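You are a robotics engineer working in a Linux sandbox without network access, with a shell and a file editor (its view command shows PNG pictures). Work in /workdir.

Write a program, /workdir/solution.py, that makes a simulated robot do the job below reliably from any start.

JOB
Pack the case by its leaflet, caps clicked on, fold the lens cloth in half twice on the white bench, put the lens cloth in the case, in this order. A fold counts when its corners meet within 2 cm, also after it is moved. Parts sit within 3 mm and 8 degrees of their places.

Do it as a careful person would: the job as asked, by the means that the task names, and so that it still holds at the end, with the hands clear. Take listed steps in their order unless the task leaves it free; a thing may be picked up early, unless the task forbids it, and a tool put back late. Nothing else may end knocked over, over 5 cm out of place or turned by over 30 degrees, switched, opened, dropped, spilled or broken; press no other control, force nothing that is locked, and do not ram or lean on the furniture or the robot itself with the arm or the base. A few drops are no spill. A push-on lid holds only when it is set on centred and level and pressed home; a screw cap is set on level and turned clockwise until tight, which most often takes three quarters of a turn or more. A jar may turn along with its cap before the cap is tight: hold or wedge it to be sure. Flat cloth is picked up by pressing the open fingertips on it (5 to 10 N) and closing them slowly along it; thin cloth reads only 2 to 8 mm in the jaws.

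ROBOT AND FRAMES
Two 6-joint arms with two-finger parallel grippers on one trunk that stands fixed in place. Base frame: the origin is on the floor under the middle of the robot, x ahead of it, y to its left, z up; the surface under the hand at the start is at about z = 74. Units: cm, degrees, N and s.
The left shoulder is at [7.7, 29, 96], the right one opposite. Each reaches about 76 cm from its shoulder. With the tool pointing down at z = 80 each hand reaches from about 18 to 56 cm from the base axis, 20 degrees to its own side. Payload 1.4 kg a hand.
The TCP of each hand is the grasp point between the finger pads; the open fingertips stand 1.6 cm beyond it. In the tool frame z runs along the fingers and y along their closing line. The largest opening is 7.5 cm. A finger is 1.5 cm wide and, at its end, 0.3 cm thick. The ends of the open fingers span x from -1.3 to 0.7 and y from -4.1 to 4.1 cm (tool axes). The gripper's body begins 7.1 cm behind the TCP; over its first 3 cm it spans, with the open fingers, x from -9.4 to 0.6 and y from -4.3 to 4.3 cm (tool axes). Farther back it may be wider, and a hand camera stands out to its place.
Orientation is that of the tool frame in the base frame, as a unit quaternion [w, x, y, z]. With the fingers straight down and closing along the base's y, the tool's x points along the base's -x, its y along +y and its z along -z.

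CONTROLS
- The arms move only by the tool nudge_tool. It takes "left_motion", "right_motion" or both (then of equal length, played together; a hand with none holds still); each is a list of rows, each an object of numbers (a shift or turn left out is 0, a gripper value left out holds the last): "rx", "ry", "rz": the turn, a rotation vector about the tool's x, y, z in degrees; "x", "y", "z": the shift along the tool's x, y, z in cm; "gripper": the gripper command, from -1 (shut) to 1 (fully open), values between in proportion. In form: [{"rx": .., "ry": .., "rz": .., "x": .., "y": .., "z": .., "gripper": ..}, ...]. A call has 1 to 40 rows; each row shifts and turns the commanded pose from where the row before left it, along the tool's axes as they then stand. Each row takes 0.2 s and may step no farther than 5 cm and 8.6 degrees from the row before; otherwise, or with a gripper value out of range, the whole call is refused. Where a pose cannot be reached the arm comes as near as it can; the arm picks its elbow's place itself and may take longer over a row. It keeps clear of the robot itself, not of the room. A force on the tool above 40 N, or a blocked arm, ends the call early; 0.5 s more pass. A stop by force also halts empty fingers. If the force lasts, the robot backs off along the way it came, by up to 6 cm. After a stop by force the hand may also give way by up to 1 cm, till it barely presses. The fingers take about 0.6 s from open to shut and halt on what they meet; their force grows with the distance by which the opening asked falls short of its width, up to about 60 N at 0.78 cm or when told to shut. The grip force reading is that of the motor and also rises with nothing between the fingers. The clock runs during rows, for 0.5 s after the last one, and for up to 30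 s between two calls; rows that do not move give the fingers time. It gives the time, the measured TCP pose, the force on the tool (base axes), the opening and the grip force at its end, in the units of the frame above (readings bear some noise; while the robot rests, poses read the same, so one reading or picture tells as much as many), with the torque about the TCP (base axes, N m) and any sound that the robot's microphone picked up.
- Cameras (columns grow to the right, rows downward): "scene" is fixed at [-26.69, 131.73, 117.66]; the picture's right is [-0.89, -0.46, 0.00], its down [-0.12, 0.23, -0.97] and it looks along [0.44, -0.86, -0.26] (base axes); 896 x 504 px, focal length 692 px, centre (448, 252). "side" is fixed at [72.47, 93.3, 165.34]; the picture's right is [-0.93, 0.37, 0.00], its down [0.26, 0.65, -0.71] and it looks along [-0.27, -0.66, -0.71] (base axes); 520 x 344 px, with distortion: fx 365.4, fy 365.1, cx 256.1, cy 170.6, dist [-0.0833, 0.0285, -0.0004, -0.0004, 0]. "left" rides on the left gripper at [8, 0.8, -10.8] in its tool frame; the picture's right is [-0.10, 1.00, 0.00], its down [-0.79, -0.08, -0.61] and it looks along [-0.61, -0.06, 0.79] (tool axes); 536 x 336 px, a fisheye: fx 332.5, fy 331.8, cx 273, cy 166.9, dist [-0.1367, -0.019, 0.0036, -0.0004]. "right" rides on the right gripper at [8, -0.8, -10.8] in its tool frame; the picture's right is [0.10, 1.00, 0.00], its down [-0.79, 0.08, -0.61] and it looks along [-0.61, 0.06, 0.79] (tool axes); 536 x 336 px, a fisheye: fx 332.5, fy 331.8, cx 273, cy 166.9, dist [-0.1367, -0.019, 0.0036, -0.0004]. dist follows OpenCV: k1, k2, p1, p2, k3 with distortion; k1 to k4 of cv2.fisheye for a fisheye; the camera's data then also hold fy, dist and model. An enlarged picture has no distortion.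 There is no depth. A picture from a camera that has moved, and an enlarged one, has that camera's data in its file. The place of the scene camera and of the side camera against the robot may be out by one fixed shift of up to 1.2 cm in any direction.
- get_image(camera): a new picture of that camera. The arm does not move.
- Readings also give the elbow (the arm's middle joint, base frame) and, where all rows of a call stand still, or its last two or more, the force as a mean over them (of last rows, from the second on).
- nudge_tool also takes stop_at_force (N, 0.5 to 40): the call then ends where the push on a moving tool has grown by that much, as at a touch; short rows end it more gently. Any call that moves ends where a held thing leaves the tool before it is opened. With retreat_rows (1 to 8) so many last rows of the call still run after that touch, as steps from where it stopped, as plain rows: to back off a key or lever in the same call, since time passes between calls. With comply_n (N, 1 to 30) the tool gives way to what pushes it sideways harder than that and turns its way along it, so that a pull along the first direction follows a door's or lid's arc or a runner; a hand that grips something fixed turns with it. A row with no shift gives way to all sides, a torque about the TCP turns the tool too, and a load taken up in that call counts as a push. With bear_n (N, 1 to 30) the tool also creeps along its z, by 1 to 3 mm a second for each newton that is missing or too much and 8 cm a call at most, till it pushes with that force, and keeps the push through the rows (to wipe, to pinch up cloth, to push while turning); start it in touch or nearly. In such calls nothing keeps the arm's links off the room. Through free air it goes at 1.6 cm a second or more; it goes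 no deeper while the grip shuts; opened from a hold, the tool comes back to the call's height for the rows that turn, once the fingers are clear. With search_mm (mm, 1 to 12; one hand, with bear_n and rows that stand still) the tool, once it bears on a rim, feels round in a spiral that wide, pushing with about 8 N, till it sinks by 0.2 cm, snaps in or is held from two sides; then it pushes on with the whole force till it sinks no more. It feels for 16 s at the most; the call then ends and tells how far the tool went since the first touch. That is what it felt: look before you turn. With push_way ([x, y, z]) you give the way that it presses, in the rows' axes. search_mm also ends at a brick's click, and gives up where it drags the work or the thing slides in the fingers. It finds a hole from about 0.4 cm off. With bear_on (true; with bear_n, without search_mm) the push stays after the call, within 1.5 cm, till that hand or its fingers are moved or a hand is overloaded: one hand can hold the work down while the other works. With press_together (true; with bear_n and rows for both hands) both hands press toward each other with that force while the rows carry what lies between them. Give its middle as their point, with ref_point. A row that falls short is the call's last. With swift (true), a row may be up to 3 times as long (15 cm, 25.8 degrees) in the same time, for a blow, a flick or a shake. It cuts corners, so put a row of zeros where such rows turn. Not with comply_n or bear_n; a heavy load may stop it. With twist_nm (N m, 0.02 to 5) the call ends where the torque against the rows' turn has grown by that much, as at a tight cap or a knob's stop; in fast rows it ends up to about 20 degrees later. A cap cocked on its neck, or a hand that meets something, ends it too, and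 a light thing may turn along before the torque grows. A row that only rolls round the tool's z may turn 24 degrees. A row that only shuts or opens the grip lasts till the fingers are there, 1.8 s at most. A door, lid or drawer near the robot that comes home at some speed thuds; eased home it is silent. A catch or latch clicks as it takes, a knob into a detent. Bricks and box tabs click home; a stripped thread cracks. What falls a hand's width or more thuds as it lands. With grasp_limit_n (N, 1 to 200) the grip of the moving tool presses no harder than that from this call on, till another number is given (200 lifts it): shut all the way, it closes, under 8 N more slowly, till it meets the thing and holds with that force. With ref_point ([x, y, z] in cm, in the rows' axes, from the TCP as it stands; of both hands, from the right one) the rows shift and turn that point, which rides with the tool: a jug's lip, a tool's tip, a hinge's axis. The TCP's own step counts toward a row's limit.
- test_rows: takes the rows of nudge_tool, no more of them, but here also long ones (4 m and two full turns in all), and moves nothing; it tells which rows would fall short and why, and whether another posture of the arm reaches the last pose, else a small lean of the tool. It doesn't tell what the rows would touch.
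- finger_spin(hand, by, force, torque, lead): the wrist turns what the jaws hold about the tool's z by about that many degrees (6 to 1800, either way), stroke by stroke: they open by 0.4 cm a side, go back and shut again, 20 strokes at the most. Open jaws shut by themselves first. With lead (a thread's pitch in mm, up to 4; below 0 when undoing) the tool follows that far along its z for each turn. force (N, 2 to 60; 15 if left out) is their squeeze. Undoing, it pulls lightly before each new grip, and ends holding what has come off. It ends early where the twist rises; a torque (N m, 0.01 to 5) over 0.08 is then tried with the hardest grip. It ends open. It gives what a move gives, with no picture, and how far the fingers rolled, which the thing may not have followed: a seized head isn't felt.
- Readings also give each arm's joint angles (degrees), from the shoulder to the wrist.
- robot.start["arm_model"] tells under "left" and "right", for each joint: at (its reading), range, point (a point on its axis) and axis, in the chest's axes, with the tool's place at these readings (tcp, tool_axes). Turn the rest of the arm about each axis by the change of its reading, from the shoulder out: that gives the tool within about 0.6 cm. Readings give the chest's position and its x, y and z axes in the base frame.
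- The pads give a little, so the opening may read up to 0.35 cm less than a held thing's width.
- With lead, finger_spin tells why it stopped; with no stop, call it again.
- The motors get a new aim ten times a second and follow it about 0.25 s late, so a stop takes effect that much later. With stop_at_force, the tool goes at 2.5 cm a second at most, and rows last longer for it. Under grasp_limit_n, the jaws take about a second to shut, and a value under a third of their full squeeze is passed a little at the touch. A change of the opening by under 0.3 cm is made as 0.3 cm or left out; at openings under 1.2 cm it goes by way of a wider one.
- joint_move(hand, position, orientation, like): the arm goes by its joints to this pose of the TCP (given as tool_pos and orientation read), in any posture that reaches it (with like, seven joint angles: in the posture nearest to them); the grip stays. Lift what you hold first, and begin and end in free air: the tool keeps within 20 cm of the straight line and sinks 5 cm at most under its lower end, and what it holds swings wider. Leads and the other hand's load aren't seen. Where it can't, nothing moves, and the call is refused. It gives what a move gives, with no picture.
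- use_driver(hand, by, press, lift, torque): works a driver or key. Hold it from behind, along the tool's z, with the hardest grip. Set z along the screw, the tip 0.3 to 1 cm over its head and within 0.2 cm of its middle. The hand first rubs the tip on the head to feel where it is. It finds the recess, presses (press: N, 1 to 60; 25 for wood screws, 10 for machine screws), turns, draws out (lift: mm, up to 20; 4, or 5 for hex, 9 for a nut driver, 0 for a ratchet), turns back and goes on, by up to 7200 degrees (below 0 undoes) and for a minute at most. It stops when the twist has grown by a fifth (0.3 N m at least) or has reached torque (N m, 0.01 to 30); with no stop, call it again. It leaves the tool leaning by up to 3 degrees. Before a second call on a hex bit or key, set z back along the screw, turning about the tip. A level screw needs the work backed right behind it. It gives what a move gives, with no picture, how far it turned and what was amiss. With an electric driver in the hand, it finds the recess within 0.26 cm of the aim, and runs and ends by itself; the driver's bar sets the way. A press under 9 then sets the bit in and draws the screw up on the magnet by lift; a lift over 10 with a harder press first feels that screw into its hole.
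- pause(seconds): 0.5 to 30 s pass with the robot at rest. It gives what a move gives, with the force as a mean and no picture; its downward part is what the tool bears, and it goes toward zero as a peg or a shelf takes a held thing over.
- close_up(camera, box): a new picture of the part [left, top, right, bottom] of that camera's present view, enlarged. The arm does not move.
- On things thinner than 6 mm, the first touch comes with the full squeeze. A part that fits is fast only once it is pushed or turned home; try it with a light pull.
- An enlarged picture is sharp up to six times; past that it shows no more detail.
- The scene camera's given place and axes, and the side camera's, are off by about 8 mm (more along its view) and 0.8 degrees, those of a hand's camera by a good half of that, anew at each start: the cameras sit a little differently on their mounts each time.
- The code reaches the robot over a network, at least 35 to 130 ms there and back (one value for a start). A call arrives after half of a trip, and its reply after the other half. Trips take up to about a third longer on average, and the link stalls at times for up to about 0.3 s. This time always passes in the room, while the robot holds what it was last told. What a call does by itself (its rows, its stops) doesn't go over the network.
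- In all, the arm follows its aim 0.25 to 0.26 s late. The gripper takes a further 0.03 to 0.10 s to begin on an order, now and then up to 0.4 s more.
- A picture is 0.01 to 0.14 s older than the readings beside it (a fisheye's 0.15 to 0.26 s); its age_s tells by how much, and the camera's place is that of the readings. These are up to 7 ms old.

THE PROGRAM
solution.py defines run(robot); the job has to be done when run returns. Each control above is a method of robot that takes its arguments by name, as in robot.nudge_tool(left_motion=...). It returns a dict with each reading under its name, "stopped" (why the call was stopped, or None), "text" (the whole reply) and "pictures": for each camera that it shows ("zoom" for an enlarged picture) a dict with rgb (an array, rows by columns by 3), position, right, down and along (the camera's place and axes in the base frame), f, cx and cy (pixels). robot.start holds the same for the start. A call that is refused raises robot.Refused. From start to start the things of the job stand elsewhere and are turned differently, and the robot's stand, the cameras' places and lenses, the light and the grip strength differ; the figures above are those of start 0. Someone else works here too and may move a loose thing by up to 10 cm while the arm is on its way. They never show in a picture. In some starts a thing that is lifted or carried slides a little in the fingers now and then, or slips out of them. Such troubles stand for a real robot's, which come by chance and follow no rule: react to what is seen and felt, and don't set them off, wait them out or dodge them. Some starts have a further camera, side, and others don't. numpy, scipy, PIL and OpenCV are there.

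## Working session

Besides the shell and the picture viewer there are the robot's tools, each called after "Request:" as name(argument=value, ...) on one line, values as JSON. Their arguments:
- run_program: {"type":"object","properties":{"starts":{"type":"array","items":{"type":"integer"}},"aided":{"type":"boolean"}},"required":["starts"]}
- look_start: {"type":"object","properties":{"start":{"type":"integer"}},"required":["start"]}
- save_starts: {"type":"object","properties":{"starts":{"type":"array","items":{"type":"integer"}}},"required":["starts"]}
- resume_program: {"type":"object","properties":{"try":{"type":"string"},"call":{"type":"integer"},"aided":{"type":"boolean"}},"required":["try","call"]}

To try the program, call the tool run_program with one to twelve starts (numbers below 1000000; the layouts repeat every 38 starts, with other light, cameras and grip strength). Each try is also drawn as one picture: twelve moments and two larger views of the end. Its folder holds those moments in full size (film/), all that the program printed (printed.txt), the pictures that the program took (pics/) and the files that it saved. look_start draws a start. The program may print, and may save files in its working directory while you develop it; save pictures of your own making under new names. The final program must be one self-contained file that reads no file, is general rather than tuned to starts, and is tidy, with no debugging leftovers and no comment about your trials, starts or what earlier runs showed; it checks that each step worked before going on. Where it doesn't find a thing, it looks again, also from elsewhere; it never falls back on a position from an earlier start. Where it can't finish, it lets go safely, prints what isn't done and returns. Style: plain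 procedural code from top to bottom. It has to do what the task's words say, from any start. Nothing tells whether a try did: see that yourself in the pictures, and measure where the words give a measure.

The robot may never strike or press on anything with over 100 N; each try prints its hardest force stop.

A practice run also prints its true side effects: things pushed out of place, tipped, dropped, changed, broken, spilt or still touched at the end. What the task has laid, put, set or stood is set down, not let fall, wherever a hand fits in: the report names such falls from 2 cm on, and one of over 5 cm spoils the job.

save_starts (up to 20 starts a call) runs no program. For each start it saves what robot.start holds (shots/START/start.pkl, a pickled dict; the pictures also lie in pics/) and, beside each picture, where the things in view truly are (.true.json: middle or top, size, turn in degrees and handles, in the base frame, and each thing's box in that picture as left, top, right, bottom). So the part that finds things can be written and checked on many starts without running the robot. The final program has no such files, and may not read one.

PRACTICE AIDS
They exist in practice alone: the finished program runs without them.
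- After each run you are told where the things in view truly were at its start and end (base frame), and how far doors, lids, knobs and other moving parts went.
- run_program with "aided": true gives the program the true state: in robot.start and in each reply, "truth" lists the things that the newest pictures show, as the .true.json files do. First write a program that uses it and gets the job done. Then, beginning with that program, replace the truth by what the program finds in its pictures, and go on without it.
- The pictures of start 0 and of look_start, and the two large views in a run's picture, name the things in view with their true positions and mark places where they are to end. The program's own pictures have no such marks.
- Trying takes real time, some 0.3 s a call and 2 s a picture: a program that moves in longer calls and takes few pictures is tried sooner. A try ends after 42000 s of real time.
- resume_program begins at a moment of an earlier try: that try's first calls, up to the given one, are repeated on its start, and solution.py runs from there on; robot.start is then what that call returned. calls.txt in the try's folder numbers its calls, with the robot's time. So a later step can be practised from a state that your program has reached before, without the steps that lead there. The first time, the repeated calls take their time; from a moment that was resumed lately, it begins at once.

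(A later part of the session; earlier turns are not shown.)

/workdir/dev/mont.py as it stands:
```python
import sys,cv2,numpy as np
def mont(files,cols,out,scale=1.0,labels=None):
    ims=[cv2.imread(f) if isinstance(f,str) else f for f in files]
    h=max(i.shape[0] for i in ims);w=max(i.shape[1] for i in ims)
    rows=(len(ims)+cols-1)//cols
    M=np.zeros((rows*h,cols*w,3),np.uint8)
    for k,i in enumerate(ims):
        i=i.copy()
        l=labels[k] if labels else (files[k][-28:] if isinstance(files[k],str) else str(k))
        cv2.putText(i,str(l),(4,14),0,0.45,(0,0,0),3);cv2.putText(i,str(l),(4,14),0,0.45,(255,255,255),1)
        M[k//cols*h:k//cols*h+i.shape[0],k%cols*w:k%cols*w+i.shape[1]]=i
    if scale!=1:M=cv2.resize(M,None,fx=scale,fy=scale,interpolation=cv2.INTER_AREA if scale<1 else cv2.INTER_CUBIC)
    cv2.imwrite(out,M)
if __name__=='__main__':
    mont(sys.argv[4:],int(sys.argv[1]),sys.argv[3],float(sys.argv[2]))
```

```bash
cd /workdir/dev; cat p2.py
```

```text
# ---------------------------------------------------------------- pictures

def make_view(hand, picture, white=None):
    """A hand camera's picture in bench-white units, with its optics and the arm's state."""
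    rgb = picture['rgb'].astype(np.float32)
    if white is None:
        top = rgb.max(2)
        pale = (rgb.min(2) > .6 * top) & (top > 40)
        white = np.median(rgb[pale & (top >= np.percentile(top[pale], 60))], 0) if pale.any() else np.full(3, 160.)
    axes = Rotation.from_matrix(np.array([picture['right'], picture['down'], picture['along']]).T).as_matrix()
    view = {'hand': hand, 'image': rgb / np.float32(white), 'white': white, 'q': read_joints(hand),
            'opening': opening(hand), 'given': inv(read_pose(hand)) @ pose(axes, picture['position']),
            'f': np.array([picture['f'], picture.get('fy', picture['f'])]),
            'centre': np.array([picture['cx'], picture['cy']]),
            'dist': picture['dist'] if picture.get('model') == 'fisheye' else None}
    place_view(view)
    return view


def place_view(view):
    """Sets the view's tool and camera pose by the present calibration."""
    view['tool'] = forward(view['hand'], view['q'] + W['offset'][view['hand']])
    view['camera'] = view['tool'] @ W['mount'][view['hand']] @ view['given']


def lens(view, angle):
    if view['dist'] is None:
        return np.tan(np.minimum(angle, 1.45))
    k, t = view['dist'], np.minimum(angle, 1.2)
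    t2 = t * t
    return t * (1 + t2 * (k[0] + t2 * (k[1] + t2 * (k[2] + t2 * k[3]))))


def project(view, points):
    v = apply(inv(view['camera']), points)
    r = np.hypot(v[..., 0], v[..., 1]) + 1e-9
    return view['centre'] + view['f'] * v[..., :2] * (lens(view, np.arctan2(r, v[..., 2])) / r)[..., None]


def rays(view, pixels):
    n = (pixels - view['centre']) / view['f']
    table = np.linspace(0, 1.2, 600)
    angle = np.interp(norm(n), lens(view, table), table)[..., None]
    return np.concatenate([unit(n) * np.sin(angle), np.cos(angle)], -1) @ view['camera'][:3, :3].T


def in_picture(view, pixels):
    h, w = view['image'].shape[:2]
    ok = (pixels[..., 0] > 3) & (pixels[..., 0] < w - 4) & (pixels[..., 1] > 3) & (pixels[..., 1] < h - 4)
    return ok if view['dist'] is None else ok & (norm((pixels - view['centre']) / view['f']) < .83)


def sample(image, pixels):
    """The image's values at an array of pixels of any shape."""
    flat = pixels.reshape(-1, 2).astype(np.float32)
    grid = np.pad(flat, ((0, 1024 - len(flat) % 1024), (0, 0))).reshape(-1, 1024, 2)
    values = cv2.remap(image, grid[..., 0], grid[..., 1], cv2.INTER_LINEAR, borderMode=cv2.BORDER_REPLICATE)
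    return values.reshape((-1,) + image.shape[2:])[:len(flat)].reshape(pixels.shape[:-1] + image.shape[2:])


def likeness(seen, colour, spread=.09):
    """How well seen colours match a colour, from 0 to 1, allowing for shade."""
    colour = np.asarray(colour, np.float32)
    shade = np.clip((seen * colour).sum(-1) / (colour * colour).sum(-1), .5, 1.25)[..., None]
    return np.exp(-.5 * ((seen / shade - colour) ** 2).sum(-1) / spread ** 2 / 2)


# ---------------------------------------------------------------- what the cameras should see

def hit_convex(origin, directions, planes):
    """Distance along each ray to a convex body given by its planes (normal, offset)."""
    slope = directions @ planes[:, :3].T
    t = -(planes[:, :3] @ origin + planes[:, 3]) / np.where(abs(slope) < 1e-9, 1e-9, slope)
    enter, leave = np.where(slope < 0, t, 0).max(-1), np.where(slope >= 0, t, np.inf).min(-1)
    return np.where(enter < leave, enter, np.inf)


def box_planes(low, high):
    return np.c_[np.vstack([np.eye(3), -np.eye(3)]), np.r_[-np.array(high), low]]


def hit_case(origin, directions):
    """Distance to the case and the colour there, for rays in the case's frame."""
    t = hit_convex(origin, directions, box_planes([*-CASE_HALF, 0], [*CASE_HALF, CASE_RIM]))
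    rim, divider, top, floor = (origin[:2] + directions[:, :2] * (z - origin[2]) / (directions[:, 2:] - 1e-9)
                                for z in (CASE_RIM, DIVIDER, FOAM_TOP, CASE_FLOOR))
    foam = ((abs(rim) < FOAM_MIDDLE + FOAM_HALF).all(1) & (divider[:, 1] > FOAM_MIDDLE[1] - FOAM_HALF[1])
            & (abs(top - FOAM_MIDDLE) < FOAM_HALF).all(1))
    colour = np.where(foam[:, None], COLOUR['foam'], COLOUR['blue'])
    level = np.where(foam, FOAM_TOP, np.nan)
    for x, y, r in POCKET.values():
        inside = foam & (norm(top - [x, y]) < r)
        colour[inside & (norm(floor - [x, y]) < r)] = COLOUR['blue']
        level[inside] = CASE_FLOOR
    return np.where(np.isnan(level), t, (level - origin[2]) / (directions[:, 2] - 1e-9)), colour


def bands(name):
    """Each band of a round part as the line a * radius + b * height = c, with (a, b) pointing out."""
    step = unit(np.diff(SHAPE[name], axis=0))
    a, b = step[:, 0], -step[:, 1]
    return a, b, a * SHAPE[name][:-1, 1] + b * SHAPE[name][:-1, 0]


def band_colours(name):
    return np.array([COLOUR[p[2]] for p in PROFILE[name][1:]]) * (.6 + .4 * np.maximum(bands(name)[1], 0))[:, None]


def hit_part(name, origin, directions):
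    """Distance to a round part and the colour there, for rays in the part's frame."""
    (a, b, c), shape = bands(name), SHAPE[name]
    A, B, C = (directions[:, :2] ** 2).sum(1)[:, None], directions[:, :2] @ origin[:2, None], origin[:2] @ origin[:2]
    u, v = c - b * origin[2], -b * directions[:, 2:]
    square = a * a * (B * B - A * C) - 2 * B * u * v + A * u * u + C * v * v
    t = (u * v - a * a * B - a * np.sqrt(abs(square))) / (a * a * A - v * v + 1e-15)
    at = np.stack([origin[2] + t * directions[:, 2:], np.sqrt(abs(A * t * t + 2 * B * t + C))], -1) - shape[:-1]
    step = np.diff(shape, axis=0)
    along = (at * step).sum(-1) / (step * step).sum(-1)
    on = (square >= 0) & (t > 0) & (along >= 0) & (along <= 1) & (abs(at[..., 1] * a + at[..., 0] * b) < 1e-3)
    t = np.where(on, t, np.inf)
    return t.min(1), band_colours(name)[t.argmin(1)]


def hidden_by_hand(view, directions, distance=np.inf):
    """Which rays meet the fingers or the palm, taken a little larger than they are, before the distance."""
    if 'hulls' not in view:
        view['hulls'] = [box_planes([-9.5, -7, -12], [1, 7, -6])]
        for s in (1, -1):
            corners = [[x, s * (view['opening'] / 2 + y), z] for z, xs, ys in
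                       ((1.8, (.9, -1), (-.1, .5)), (-7.3, (1, -9.6), (-.1, 2.9))) for x in xs for y in ys]
            view['hulls'].append(ConvexHull(corners).equations)
    origin, local = apply(inv(view['tool']), view['camera'][:3, 3]), directions @ view['tool'][:3, :3]
    return np.min([hit_convex(origin, local, planes) for planes in view['hulls']], 0) < distance


def expect(view, pixels, scene):
    """For each pixel the index of the thing seen (-1 bench, -2 unknown) and its colour."""
    directions, origin = rays(view, pixels), view['camera'][:3, 3]
    nearest, index, colour = np.full(len(pixels), np.inf), np.full(len(pixels), -1), np.ones((len(pixels), 3))
    for i, (name, T) in enumerate(scene.items()):
        o, d = apply(inv(T), origin), directions @ T[:3, :3]
        near = np.flatnonzero(norm(np.cross(d, o - [0, 0, 3])) < (20 if name == 'case' else 6.5))
        if len(near):
            t, c = hit_case(o, d[near]) if name == 'case' else hit_part(name, o, d[near])
            closer = t < nearest[near]
            nearest[near[closer]], index[near[closer]], colour[near[closer]] = t[closer], i, c[closer]
    index[hidden_by_hand(view, directions, nearest) | ~in_picture(view, pixels)] = -2
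    return index, colour


def line_points(a, b, spacing):
    """Points along a line, each with its direction."""
    a, b = np.array(a, float), np.array(b, float)
    n = max(1, round(norm(b - a) / spacing))
    return np.c_[a + np.outer((np.arange(n) + .5) / n, b - a), np.tile(unit(b - a), (n, 1))]


def ring_points(x, y, z, r, spacing):
    t = np.linspace(0, 2 * np.pi, max(8, round(2 * np.pi * r / spacing)), endpoint=False)
    return np.c_[x + r * np.cos(t), y + r * np.sin(t), z + 0 * t, -np.sin(t), np.cos(t), 0 * t]


def model_edges(name, eye):
    """Points and directions of all edges that a thing may show to an eye, in the thing's frame."""
    edges = []
    if name == 'case':
        square = np.array([[1, -1], [1, 1], [-1, 1], [-1, -1]])
        outer, inner = CASE_HALF * square, FOAM_MIDDLE + FOAM_HALF * square
        for corners, heights in ((outer, [CASE_RIM] * 4), (outer, [0] * 4), (inner, [FOAM_TOP] * 4),
                                 (inner, [DIVIDER] + [CASE_RIM] * 3)):
            edges += [line_points([*corners[i - 1], z], [*corners[i], z], .5) for i, z in enumerate(heights)]
        edges += [ring_points(x, y, z, r, .3) for x, y, r in POCKET.values() for z in (FOAM_TOP, CASE_FLOOR)]
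        return np.vstack(edges)
    shape = SHAPE[name]
    edges += [ring_points(0, 0, z, r, .15) for z, r in shape if r > 0]
    for low, high, a, b, c in zip(shape[:-1], shape[1:], *bands(name)):
        if a * norm(eye[:2]) > abs(c - b * eye[2]):
            for s in (1, -1):
                t = np.arctan2(eye[1], eye[0]) + s * np.arccos((c - b * eye[2]) / (a * norm(eye[:2])))
                edges.append(line_points(*([r * np.cos(t), r * np.sin(t), z] for z, r in (low, high)), .15))
    return np.vstack(edges)


# ---------------------------------------------------------------- fitting things to pictures

def measure_edges(view, name, scene, reach):
    """Seeks the thing's visible edges within reach (cm) of where they should be.

    Gives each edge point's miss (cm), how that changes with the thing's pose, and whether an edge was seen.
    """
    T, eye = scene[name], view['camera'][:3, 3]
    edges = model_edges(name, apply(inv(T), eye))
    pixels = project(view, apply(T, edges[:, :3]))
    across = unit(project(view, apply(T, edges[:, :3] + .01 * edges[:, 3:])) - pixels)[:, ::-1] * [1, -1]
    scale = view['f'][0] / norm(apply(T, edges[:, :3]) - eye)
    probes = pixels + np.array([-2.5, -.15, .15, 2.5])[:, None, None] * across
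    index, colour = expect(view, probes.reshape(-1, 2), scene)
    index, colour = index.reshape(4, -1), colour.reshape(4, -1, 3)
    keep = ((index > -2).all(0) & (index[1:3] == list(scene).index(name)).any(0) & (norm(colour[1] - colour[2]) > .1)
            & (norm(colour[0] - colour[1]) < .15) & (norm(colour[2] - colour[3]) < .15))
    if not keep.any():
        return np.zeros(0), np.zeros((0, 6)), np.zeros(0, bool)
    points, pixels, across, scale = edges[keep, :3], pixels[keep], across[keep], scale[keep]
    before, after = colour[1, keep, None], colour[2, keep, None]
    span = np.clip(reach * np.median(scale), 2.5, 60)
    s = np.arange(-span - 2.5, span + 2.6, .5)
    strip = sample(view['image'], pixels[:, None] + s[:, None] * across[:, None])
    strip = cv2.GaussianBlur(strip, (5, 1), 1)
    contrast = after - before
    rise = ((strip[:, 7:-3] - strip[:, 3:-7]) * unit(contrast - .75 * contrast.mean(-1, keepdims=True))).sum(-1)
    merit, s = rise, s[5:-5]
    if span > 5:
        wrong = ((strip[:, :-10] - before) ** 2).sum(-1) + ((strip[:, 10:] - after) ** 2).sum(-1)
        merit = np.minimum(rise, .4 * norm(contrast)) * np.exp(-wrong / .4 - .5 * (s / span) ** 2)
    rows, best = np.arange(len(points)), np.clip(merit.argmax(1), 1, len(s) - 2)
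    left, peak, right = rise[rows, best - 1], rise[rows, best], rise[rows, best + 1]
    miss = s[best] + .5 * np.clip(.5 * (left - right) / np.minimum(left - 2 * peak + right, -1e-6), -1, 1)
    change = np.stack([((project(view, apply(T @ twist(d), points)) - pixels) * across).sum(1) / .01
                       for d in .01 * np.eye(6)], 1)
    return miss / scale, change / scale[:, None], peak > .025 + .05 * norm(contrast)[:, 0]


def fit(views, name, guess, spread, reaches):
    """Moves a thing from the guess, within the spread of its six coordinates, till its edges match the views.

    Gives the pose, the share and the number of edge points that match, and the weight matrix of the pose.
    """
    scene, prior = {**W['scene'], name: guess}, np.diag(np.array(spread, float) ** -2)
    for reach in reaches:
        miss, change, seen = (np.concatenate(m) for m in zip(*(measure_edges(v, name, scene, reach) for v in views)))
        noise, drift, step = .02 + .12 * reach, between(guess, scene[name]), np.zeros(6)
        for power in (1, 1, 1, 2, 2, 2):
            weight = seen / (1 + ((miss - change @ step) / (2 * noise)) ** 2) ** power / noise ** 2 / 8
            information = change.T @ (change * weight[:, None])
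            step = np.linalg.solve(information + prior, change.T @ (weight * miss) - prior @ drift)
        scene[name] = scene[name] @ twist(step)
    matched = (seen & (abs(miss - change @ step) < .1)).sum()
    return scene[name], matched / max(len(miss), 1), matched, information
```

```bash
cd /workdir/dev; cat p3.py
```

```text
# ---------------------------------------------------------------- moving the arms

SLACK = np.array([.15, .9, .3, .45, .45, .4])       # degrees by which each joint trails its command
SAG = np.array([0, -.15, 0, 0, 0, 0])               # middle of that dead band
STIFFNESS = np.array([1.4, 1.4, 1.4, .175, .175, .175])     # N m per degree


def call(tool_name, **arguments):
    W['reply'] = getattr(W['robot'], tool_name)(**arguments)
    return W['reply']


def path_to(A, B, step=3.0, turn=6.0):
    """Poses along the straight way from A to B, without A."""
    v = between(A, B)
    n = max(1, int(np.ceil(max(norm(v[:3]) / step, norm(v[3:]) / turn))))
    return [A @ twist(v * k / n) for k in range(1, n + 1)]


def send(hand, angles, widths=None):
    """Commands one row for each set of joint angles; tells whether they all ran."""
    rows, last = [], W['command'][hand]
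    for i, q in enumerate(angles):
        for T in path_to(last, forward(hand, q), 4.9, 8.4):
            row = dict(zip(('x', 'y', 'z', 'rx', 'ry', 'rz'), map(float, between(last, T))))
            if widths is not None:
                row['gripper'] = float(np.clip(2 * widths[i] / FULL_OPEN - 1, -1, 1))
            rows.append((row, T))
            last = T
    for i in range(0, len(rows), 40):
        reply = call('nudge_tool', **{hand + '_motion': [row for row, _ in rows[i:i + 40]]},
                     grasp_limit_n=W['squeeze'][hand])
        W['heard'] += reply['text'].lower()
        W['command'][hand] = read_pose(hand) if reply['stopped'] else rows[i:i + 40][-1][1]
        if reply['stopped']:
            return False
    return True


def motor_angles(hand, T):
    q = joints_for(hand, T) - W['offset'][hand]
    if not np.isfinite(q).all():
        raise Trouble('a pose is out of reach')
    return np.clip(q, LIMITS[:, 0] + 1, LIMITS[:, 1] - 1)


def anchor(hand, T):
    """Goes to a pose by the joints, after which the commanded pose is known exactly."""
    command = forward(hand, motor_angles(hand, T))
    call('joint_move', hand=hand, position=command[:3, 3].tolist(),
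         orientation=np.roll(Rotation.from_matrix(command[:3, :3]).as_quat(), 1).tolist())
    W['command'][hand] = command


def follow(hand, poses, width=None):
    """Runs along the poses, each joint's command leading by its dead band."""
    q = np.vstack([read_joints(hand), motor_angles(hand, np.array(poses))])
    lead = SAG + SLACK * np.tanh(np.diff(q, axis=0) / .05)
    return send(hand, q[1:] + lead, None if width is None else [width] * len(poses))


def glide(hand, T, step=3.0, width=None):
    return follow(hand, path_to(tool_now(hand), T, step, 2.5 * step), width)


def set_fingers(hand, widths):
    """Runs the fingers through the widths while the arm's command stays."""
    return send(hand, [joints_for(hand, W['command'][hand])] * len(widths), widths)


def miss_of(hand, goal, grip):
    """Shift and turn (base axes) still needed to bring the frame grip, which rides on the tool, to the goal."""
    now = tool_now(hand) @ grip
    v = between(now, goal)
    return np.r_[now[:3, :3] @ v[:3], now[:3, :3] @ v[3:]]


def settle(hand, goal, grip=np.eye(4), within=(.1, .1, .2, 1.5, 1.5, 3), tries=8):
    """Brings the frame grip to the goal although the joints stick and slip, by moving few of them at a time."""
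    extra = np.zeros(6)
    for _ in range(tries):
        miss = miss_of(hand, goal, grip) / within
        if max(norm(miss[:2]), *abs(miss[2:])) < 1:
            return True
        q = read_joints(hand)
        point = shift(*(tool_now(hand) @ grip)[:3, 3])
        J = jacobian(hand, q + W['offset'][hand], point) / np.array(within)[:, None]
        options = []
        for subset in range(1, 64):
            moving = np.array([subset >> i & 1 for i in range(6)], bool)
            K = J * moving
            step = np.linalg.solve(K.T @ K + .05 * np.eye(6), K.T @ miss)
            step = np.sign(step) * np.maximum(abs(step), np.minimum(SLACK, .3))
            options.append((((miss - K @ step) ** 2).sum() + ((K * np.minimum(SLACK, .3) / 2) ** 2).sum(), step))
        step = min(options, key=lambda option: option[0])[1]
        if not send(hand, [q + step + SAG + np.sign(step) * (SLACK + extra)]):
            return False
        stuck = (step != 0) & ((read_joints(hand) - q) * np.sign(step) < .12)
        extra = np.where(stuck, np.minimum(extra + .15, .6), 0)
    return False


# ---------------------------------------------------------------- keeping clear

def hand_points(width):
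    """Points on the outside of the fingers, the palm, the wrist and the camera, in the tool frame."""
    points = []
    for z in (1.6, 1, .3, -.5, -1.5, -2.8, -4.2, -5.6, -7.1):
        front, thick = -.9 + .98 * (z - 1.6), .35 + .22 * (1.6 - z)
        points += [(x, s * (width / 2 + y), z) for x in np.linspace(front, .7, 2 + int((.7 - front) / 1.3))
                   for y in (0, thick) for s in (1, -1)]
    points += [(x, y, z) for x in np.linspace(-9.4, .7, 6) for y in np.linspace(-4.5, 4.5, 7) for z in (-7.1, -10.1)]
    points += [(-4.4 + r * np.cos(t), r * np.sin(t), z) for r, z in ((3.2, -13), (4.5, -16), (4.5, -20), (4.5, -24))
               for t in np.arange(12) * np.pi / 6]
    points += [(x, y, z) for x in (2.5, 4.5, 6.5, 8.3, 10.2) for y in (-2.3, -.8, .8, 2.3) for z in (-10.2, -13)]
    return np.array(points)


def part_points(name):
    return np.vstack([ring_points(0, 0, z, r, 1)[:, :3] for z, r in SHAPE[name] if r > 0])


def floor_under(points, margin, skip=()):
    """The height of the highest thing within the margin of each point, seen from above."""
    x, y = points[..., 0], points[..., 1]
    height = np.where((x < 14 + margin) & (abs(y) < 45), 91.0, BENCH)
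    for name, T in W['scene'].items():
        if name in skip:
            continue
        local = apply(inv(T), points)
        if name == 'case':
            height = np.maximum(height, BENCH + DIVIDER * (abs(local[..., :2]) < CASE_HALF + margin).all(-1))
            leaflet = np.clip(2.5 * (local[..., 0] + margin - 12), 0, 28) * (abs(local[..., 1] - 3) < 28)
            height = np.maximum(height, BENCH + leaflet)
        elif abs(T[2, 2]) > .9:
            z, r = SHAPE[name][::-1].T
            r = np.maximum.accumulate(r) + 1e-6 * np.arange(len(r))
            top = np.interp(norm(local[..., :2]) - margin, r, np.maximum.accumulate(z[::-1])[::-1], right=-99)
            height = np.maximum(height, T[2, 3] + top)
        else:
            for point in apply(T, [[0, 0, z] for z in np.linspace(0, SHAPE[name][:, 0].max(), 5)]):
                r = SHAPE[name][:, 1].max()
                height = np.where(norm(points[..., :2] - point[:2]) < r + margin, np.maximum(height, point[2] + r), height)
    return height


def placed_points(poses, points):
    return np.einsum('nij,kj->nki', poses[:, :3, :3], points) + poses[:, None, :3, 3]


def heading(T):
    """Yaw and pitch of a tool pose."""
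    yaw = np.degrees(np.arctan2(-T[0, 1], T[1, 1]))
    along = rot([0, 0, -yaw]) @ T[:3, 2]
    return np.array([yaw, np.degrees(np.arctan2(along[0], -along[2]))])


def route(hand, A, B, width, load=None):
    """Poses from A to B that pass over everything between, or None. load is a held part's name and grip."""
    points = hand_points(width)
    if load:
        points = np.vstack([points, apply(load[1], part_points(load[0]))])
    qa, qb = joints_for(hand, A), joints_for(hand, B)
    if not np.isfinite(qb - qa).all():
        return None
    t = np.linspace(0, 1, 2 + int(max(norm(B[:2, 3] - A[:2, 3]) / 1.2, norm(qb - qa) / 4)))
    by_joints = np.array([forward(hand, qa + k * (qb - qa)) for k in t])
    straight = by_joints.copy()
    straight[:, :3, 3] = A[:3, 3] + np.outer(t, B[:3, 3] - A[:3, 3])
    bow = np.outer(np.sin(np.pi * t), unit(np.cross(B[:3, 3] - A[:3, 3], [0, 0, 1])))
    apart = np.maximum(abs(np.arange(len(t))[:, None] - np.arange(len(t))) - 1, 0)
    for margin in (1.5, .9, .4):
        for poses, aside in ((straight, 0), (by_joints, 0), (straight, 4), (straight, -4), (straight, 9), (straight, -9)):
            poses = poses.copy()
            poses[:, :3, 3] += aside * bow
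            cloud = placed_points(poses, points)
            lift = np.maximum(floor_under(cloud, margin, load[:1] if load else ()) + margin - cloud[..., 2], 0).max(1)
            poses[:, 2, 3] += (lift - apart).max(1)
            if joint_room(hand, poses).min() > -4:
                return path_to(A, poses[0], 2) + list(poses[2:-1:2]) + [poses[-1]] + path_to(poses[-1], B, 1.5)
    return None


def travel(hand, T, width=None, load=None):
    poses = route(hand, tool_now(hand), T, max(opening(hand), width or 0), load)
    if poses is None:
        raise Trouble('there is no free way for the %s hand' % hand)
    if not follow(hand, poses, width):
        raise Trouble('the %s hand met something on its way' % hand)


def park(hand):
    travel(hand, tool([24, 46 * SIDE[hand], 100], 35 * SIDE[hand], 0))
```

```bash
cd /workdir/dev; cat p4.py x1.py off.py
```

```text
# ---------------------------------------------------------------- finding things

FINGERTIPS = np.array([[.65, 3.9, 1.55], [.65, -3.9, 1.55]])
ON_BENCH = np.array([1.5, 1.5, .001, .001, .001, .001])     # how far the six coordinates of a standing part may be off
ANY_CASE = np.array([5, 5, 2, 5, 5, 8])
SAME_CASE = np.array([.2, .2, .15, .35, .35, .35])


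def look(hand):
    view = make_view(hand, W['robot'].get_image(camera=hand)['pictures'][hand])
    W['last view'][hand] = view
    return view


def close_look(view, middle, radius):
    """An enlarged picture of a ball around the middle, taken from where the view was taken."""
    h, w = view['image'].shape[:2]
    half = min(view['f'][0] * radius / norm(middle - view['camera'][:3, 3]), h / 2 - 1)
    u, v = np.clip(project(view, middle), half, [w - half, h - half])
    box = [int(u - half), int(v - half), int(u + half), int(v + half)]
    return make_view(view['hand'], W['robot'].close_up(camera=view['hand'], box=box)['pictures']['zoom'], view['white'])


def usable(view, pixels):
    """Which pixels show the room rather than the hand."""
    if 'free' not in view:
        h, w = view['image'].shape[:2]
        grid = np.mgrid[1:h + 2:3, 1:w + 2:3][::-1].transpose(1, 2, 0).astype(float)
        view['free'] = ~hidden_by_hand(view, rays(view, grid))
    cell = np.clip(pixels // 3, 0, np.array(view['free'].shape[::-1]) - 1).astype(int)
    return in_picture(view, pixels) & view['free'][cell[..., 1], cell[..., 0]]


def grid_points(xs, ys, z=BENCH):
    x, y = np.meshgrid(xs, ys, indexing='ij')
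    return np.stack([x.ravel(), y.ravel(), np.full(x.size, z)], 1)


def search_case(view):
    """The place and turn at which the bay, the foam and the bench around them match best."""
    bay = grid_points(np.linspace(-8, 8, 4), np.linspace(-14, 1, 4), CASE_FLOOR)
    foam = grid_points([-8.7, -3.1, 3.1, 8.5], [4.3, 9.6, 15], FOAM_TOP)
    around = np.array([[x, y, 0] for x in (-12, 0, 12) for y in (-19, -7, 7, 19) if x or abs(y) > 9])
    colours = np.array([COLOUR['blue']] * len(bay) + [COLOUR['foam']] * len(foam) + [(1, 1, 1)] * len(around))
    places, best = grid_points(np.arange(32, 82, 1.2), np.arange(-55, 35, 1.2)), []
    for yaw in range(-30, 31, 10):
        pixels = project(view, places[:, None] + np.vstack([bay, foam, around]) @ rot([0, 0, yaw]).T)
        score = ((likeness(sample(view['image'], pixels), colours) - .4) * usable(view, pixels)).sum(1)
        best.append((score.max() - abs(yaw) / 20, pose(rot([0, 0, yaw]), places[score.argmax()])))
    return max(best, key=lambda entry: entry[0])[1]


def see_case(view):
    """The case as this view shows it, with the weight matrix of that pose; None if it is not seen well."""
    for attempt in range(2):
        if attempt or 'case' in W['scene']:
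            guess = search_case(view) if attempt else W['scene']['case']
            T, share, count, information = fit([view], 'case', guess, ANY_CASE, (3, 3, 2, 1, .5, .3, .15, .15))
            if share > .55 and count > 90:
                return T, information
    return None


def align(view):
    """Takes out what is left of the arm's error in this view, by the case's edges."""
    T, share, count, _ = fit([view], 'case', W['scene']['case'], SAME_CASE, (.8, .4, .2, .15))
    if share > .5 and count > 40:
        correction = W['scene']['case'] @ inv(T)
        view['tool'], view['camera'] = correction @ view['tool'], correction @ view['camera']


def see_fingertips(views):
    """Pixels of the two open fingertips: the ends of what stays dark in all of a hand's views."""
    bright = cv2.GaussianBlur(np.max([np.minimum(v['image'].max(2), .8) for v in views], 0), (0, 0), .6)
    dark = cv2.resize(bright, None, fx=4, fy=4, interpolation=cv2.INTER_CUBIC) < .55
    labels = cv2.connectedComponents(dark.astype(np.uint8))[1]
    tips = []
    for tip in FINGERTIPS:
        u, v = (4 * project(views[0], apply(views[0]['tool'], tip + [0, tip[1] / 5, -3.5]))).astype(int)
        left = max(u - 200, 0)
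        near = labels[v - 40:v + 40, left:u + 200]
        rows, columns = np.nonzero(labels[:, left:u + 200] == np.bincount(near[near > 0], minlength=1).argmax())
        tips.append([(left + columns[rows < rows.min() + 6].mean() + .5) / 4 - .5, rows.min() / 4 - .5])
    return np.array(tips)


def calibrate(sightings, tips):
    """Finds the joint offsets, the cameras' mounts and the case's place that best explain the sightings."""
    prior = np.r_[np.tile([1.2, 3, 3, 3, 2, 2, .45, .45, .45, .45, .45, .45], 2), 50, 50, 30]
    roots = [np.linalg.cholesky(np.linalg.inv(np.linalg.inv(information + 1e-6 * np.eye(6))
                                              + np.diag([.07] * 3 + [.2] * 3) ** 2)).T for _, _, information in sightings]
    first = W['scene']['case']

    def misfits(x):
        for i, hand in enumerate(SIDE):
            W['offset'][hand], W['mount'][hand] = x[12 * i:12 * i + 6], twist(x[12 * i + 6:12 * i + 12])
        W['scene']['case'] = first @ twist(np.r_[x[24:26], 0, 0, 0, x[26]])
        groups = []
        for (view, seen, _), root in zip(sightings, roots):
            place_view(view)
            groups.append(root @ between(seen, inv(view['camera']) @ W['scene']['case']))
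        for view, pixels in tips:
            place_view(view)
            groups.append(np.r_[(project(view, apply(view['tool'], FINGERTIPS)) - pixels).ravel(), 0, 0])
        return np.array(groups)

    x = np.zeros(27)
    for turn in range(7):
        r = misfits(x)
        J = np.stack([(misfits(x + d) - r) / .01 for d in .01 * np.eye(27)], -1).reshape(-1, 27)
        weight = np.repeat(1 / (1 + (turn > 1) * (r * r).sum(1) / 25), 6)
        x = x - np.linalg.solve(J.T @ (J * weight[:, None]) + np.diag(prior ** -2), J.T @ (weight * r.ravel()) + x / prior ** 2)
    return norm(misfits(x))


def part_score(view, name, places):
    """How much the view looks like the part standing at each place, and how much of it is in sight there."""
    shape, (a, b, _), colours = SHAPE[name], bands(name), band_colours(name)
    eye = view['camera'][:3, 3] - places - [0, 0, shape[:, 0].max() / 2]
    toward, (up, out) = unit(eye * [1, 1, 0]), (unit(eye)[:, 2:], norm(unit(eye)[:, :2])[:, None])
    aside = toward[:, [1, 0, 2]] * [-1, 1, 1]

    def spots(z, r, angle):
        return (places[:, None] + (r * np.cos(angle))[..., None] * toward[:, None]
                + (r * np.sin(angle))[..., None] * aside[:, None] + z[..., None] * [0, 0, 1])

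    z, r = (shape[1:] + shape[:-1]).T / 2
    area = norm(np.diff(shape, axis=0)) * r
    band = np.repeat(np.flatnonzero((area > .06 * area.sum()) & (a > -.5)), 3)
    angle = np.resize([-1, 0, 1], len(band)) * np.where(a[band] > .5, .8, 2.1)
    pixels = project(view, spots(z[band], r[band], angle))
    weight = area[band] * np.maximum(a[band] * np.cos(angle) * out + b[band] * up, 0) * np.where(a[band] > .5, 1, 1.8)
    free = weight * usable(view, pixels)
    inside = (likeness(sample(view['image'], pixels), colours[band]) * free).sum(1) / (free.sum(1) + 1e-6)

    angle = np.arange(12) * np.pi / 6 + np.pi / 12
    rise, wide = -np.cos(angle) * out, np.hypot(np.cos(angle) * up, np.sin(angle))
    outer = (rise[..., None] * shape[:, 0] + wide[..., None] * shape[:, 1]).argmax(-1)
    rim = spots(shape[outer, 0], shape[outer, 1], np.arctan2(np.sin(angle), np.cos(angle) * up))
    normal = spots(rise, wide, np.arctan2(np.sin(angle), np.cos(angle) * up)) - places[:, None]
    pixels = project(view, rim + np.array([-.3, .3])[:, None, None, None] * normal)
    step = np.minimum(norm(np.diff(sample(view['image'], pixels), axis=0)[0]) / .25, 1)
    seen = usable(view, pixels).all(0)
    outline = (step * seen).sum(1) / (seen.sum(1) + 1e-6)
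    return inside * outline, free.sum(1) / weight.sum(1) * seen.mean(1) * np.minimum(1, 35 / norm(eye)) ** 2


def combined_score(views, name, places):
    total, sight = np.zeros(len(places)), np.zeros(len(places))
    for view in views:
        near = usable(view, project(view, places + [0, 0, 1.5])) & (norm(places - view['camera'][:3, 3]) < 55)
        if near.any():
            score, share = part_score(view, name, places[near])
            total[near] += score * share
            sight[near] += share
    return total / (sight + .1)


def bench_places(middle=None, radius=None):
    """Places where a loose part could stand: around the case, or within a radius of a point."""
    case = W['scene']['case']
    places = apply(case, grid_points(np.arange(-36, 14, .4), np.arange(-46, 50, .4), 0))
    free = (abs(apply(inv(case), places)[:, :2]) > CASE_HALF + 1).any(1) & (places[:, 0] > 14)
    return places[free if middle is None else free & (norm(places[:, :2] - middle[:2]) < radius)]


def find_parts(views, names, places):
    """Puts those of the parts into the scene that the views show standing at one of the places."""
    for name in names:
        W['scene'].pop(name, None)
    scores = {name: combined_score(views, name, places) for name in names}
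    while scores and len(places):
        for other, T in W['scene'].items():
            for name in scores if other in SHAPE else ():
                scores[name][norm(places[:, :2] - T[:2, 3]) < SHAPE[other][0, 1] + SHAPE[name][0, 1] - .3] = 0
        name = max(scores, key=lambda n: scores[n].max())
        score = scores.pop(name)
        if score.max() > .3:
            W['scene'][name] = fit(views, name, shift(*places[score.argmax()]), ON_BENCH, (.5, .3, .15))[0]


def best_view(hands, targets, need):
    """The hand and pose that show most of what is still needed at the target points, and what they show of each."""
    best, middle = (0, None, None, None), np.average(targets, axis=0, weights=need + 1e-6)
    spots = [np.r_[middle[:2] + (x, y), z] for x in (-20, -10, 0, 10) for y in range(-30, 31, 10) for z in (92, 100)]
    poses = np.array([tool(p, yaw, pitch) for p in spots for yaw in range(-90, 91, 30) for pitch in (-35, -20, -5, 10)])
    for hand in hands:
        view = W['open view'][hand]
        fine = poses[(joint_room(hand, poses) > 4) & (poses[:, 1, 3] * SIDE[hand] > -22)]
        cloud = placed_points(fine, hand_points(FULL_OPEN)[::3])
        fine = fine[(cloud[..., 2] > floor_under(cloud, 3) + 3).all(1)]
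        if len(fine):
            local = np.einsum('nji,nkj->nki', fine[:, :3, :3], targets - fine[:, None, :3, 3])
            sight = (fine @ inv(view['tool']) @ view['camera'])[:, None, :3, 3] - targets
            worth = (usable(view, project(view, apply(view['tool'], local))) * np.minimum(1, 33 / norm(sight)) ** 2
                     * np.minimum(1, unit(sight)[..., 2] / .75) ** 2)
            i = (worth @ need).argmax()
            best = max(best, (worth[i] @ need, hand, fine[i], worth[i]), key=lambda entry: entry[0])
    if best[1] is None:
        raise Trouble('no hand can look at the place')
    return best[1:]


def use(hand):
    """Gets the other hand out of the way."""
    if W['active'] not in (None, hand):
        park(W['active'])
    W['active'] = hand


def survey():
    """Looks over the bench, calibrates both arms on the case and finds the parts."""
    sightings, views = [], []

    def sight(hand, T):
        travel(hand, T, FULL_OPEN)
        view = W['open view'][hand] = look(hand)
        views.append(view)
        seen = see_case(view)
        if seen:
            W['scene'].setdefault('case', pose(rot([0, 0, np.degrees(seen[0][1, 0])]), [*seen[0][:2, 3], BENCH]))
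            sightings.append((view, inv(view['camera']) @ seen[0], seen[1]))
            calibrate(sightings, [])
        return seen

    for hand in SIDE:
        anchor(hand, tool([28, 20 * SIDE[hand], 101]))
    park('left')
    for hand in ('right', 'left'):
        use(hand)
        s = SIDE[hand]
        first = ((30, -22, 0), (30, -5, 30), (28, -38, -10)) if s < 0 else ((30, 8, -35), (30, -5, -50), (30, 20, -20))
        if not any(sight(hand, tool([x, y, 97], yaw, -3)) for x, y, yaw in first):
            raise Trouble('the case is not in sight')
        case = W['scene']['case']
        for x, y, yaw, pitch in (((-18, -8, 15, 12), (-11, 9, 45, 20), (-10, 9, -20, 20), (-15, 6, 20, 33)) if s < 0 else
                                 ((-20, 22, -30, 12), (-12, 15, -70, 20), (-12, 15, -5, 20), (-15, 15, -30, 33))):
            for T in (case @ tool([x - back, y, 14.5], yaw, pitch) for back in (0, 4, 8)):
                if joint_room(hand, T) > 3 and route(hand, tool_now(hand), T, FULL_OPEN):
                    sight(hand, T)
                    break
        targets = apply(case, grid_points(np.arange(-31, 9, 3), np.arange(-40, 41, 4), 2))
        targets = targets[(abs(apply(inv(case), targets)[:, :2]) > CASE_HALF).any(1)]
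        need = np.where(s * (targets[:, 1] - case[1, 3]) > -10, 1.0, .2)
        for _ in range(3):
            _, T, worth = best_view([hand], targets, need)
            sight(hand, T)
            need = need * (1 - .8 * worth)
    calibrate(sightings, [(W['open view'][h], see_fingertips([v for v in views if v['hand'] == h])) for h in SIDE])
    for view in views:
        place_view(view)
        align(view)
    find_parts(views, list(SHAPE), bench_places())
    return views


import pickle,os,time
np.set_printoptions(precision=2,suppress=True,linewidth=180)
def begin(robot):
    W.update({'robot':robot,'reply':robot.start,'scene':{},'offset':{h:np.zeros(6) for h in SIDE},'mount':{h:np.eye(4) for h in SIDE},'command':{},'squeeze':{h:200 for h in SIDE},'heard':'','last view':{},'open view':{},'active':None})
def pack_view(v):
    v={k:a for k,a in v.items() if k not in('free','hulls')};v['image']=(v['image']*v['white']).round().astype(np.uint8);return v
def run(robot):
    begin(robot)
    V=survey()
    tr=robot.start.get('truth',[])
    pickle.dump(([pack_view(v) for v in V],{k:W[k] for k in('scene','offset','mount')},tr),open('d.pkl','wb'))
import pickle,sys,glob,time
exec(open('/workdir/dev/p1.py').read()+open('/workdir/dev/p2.py').read().replace('    return miss / scale,','    W["dbg"]=(keep,pixels,across,scale)\n    return miss / scale,'))
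from mont import mont
np.set_printoptions(precision=2,suppress=True,linewidth=180)
NAMES={'polish tin':'tin','eye loupe':'loupe','lens brush':'brush','dust blower':'blower','swab tube':'swab tube','lens cleaner':'cleaner','cleaner cap':'cleaner cap','swab cap':'swab cap','polish cap':'tin cap','blue case':'case'}
def scene_of(tr): return {NAMES[t['name']]:shift(t['centre'][0],t['centre'][1],74) for t in tr if t['name'] in NAMES}
def reset(): W.update(offset={h:np.zeros(6) for h in SIDE},mount={h:np.eye(4) for h in SIDE},scene={})
def show(view,k=2):
    return cv2.resize((np.clip(view['image'][...,::-1],0,1.3)/1.3)*255,None,fx=k,fy=k,interpolation=cv2.INTER_CUBIC).clip(0,255).astype(np.uint8)
def render(view,scene):
    h,w=view['image'].shape[:2];U=np.mgrid[:h,:w][::-1].reshape(2,-1).T.astype(float)
    i,c=expect(view,U,scene);c[i==-2]=(0,0,0);return i.reshape(h,w),c.reshape(h,w,3).astype(np.float32)
def overlay(view,scene,k=2):
    im=show(view,k)
    for n,T in scene.items():
        E=model_edges(n,apply(inv(T),view['camera'][:3,3]));U=project(view,apply(T,E[:,:3]))
        a=unit(project(view,apply(T,E[:,:3]+.01*E[:,3:]))-U)[:,::-1]*[1,-1]
        i,c=expect(view,np.vstack([U-.15*a,U+.15*a]),scene);c=c.reshape(2,-1,3);i=i.reshape(2,-1)
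        for u in U[(norm(c[0]-c[1])>.1)&(i>-2).all(0)]:
            im[int((u[1]+.5)*k),int((u[0]+.5)*k)]=(255,0,255)
    return im
exec(open('/workdir/dev/p3.py').read()+open('/workdir/dev/p4.py').read())
def unpack(v):
    v=dict(v);v['image']=v['image'].astype(np.float32)/np.float32(v['white']);return v
```

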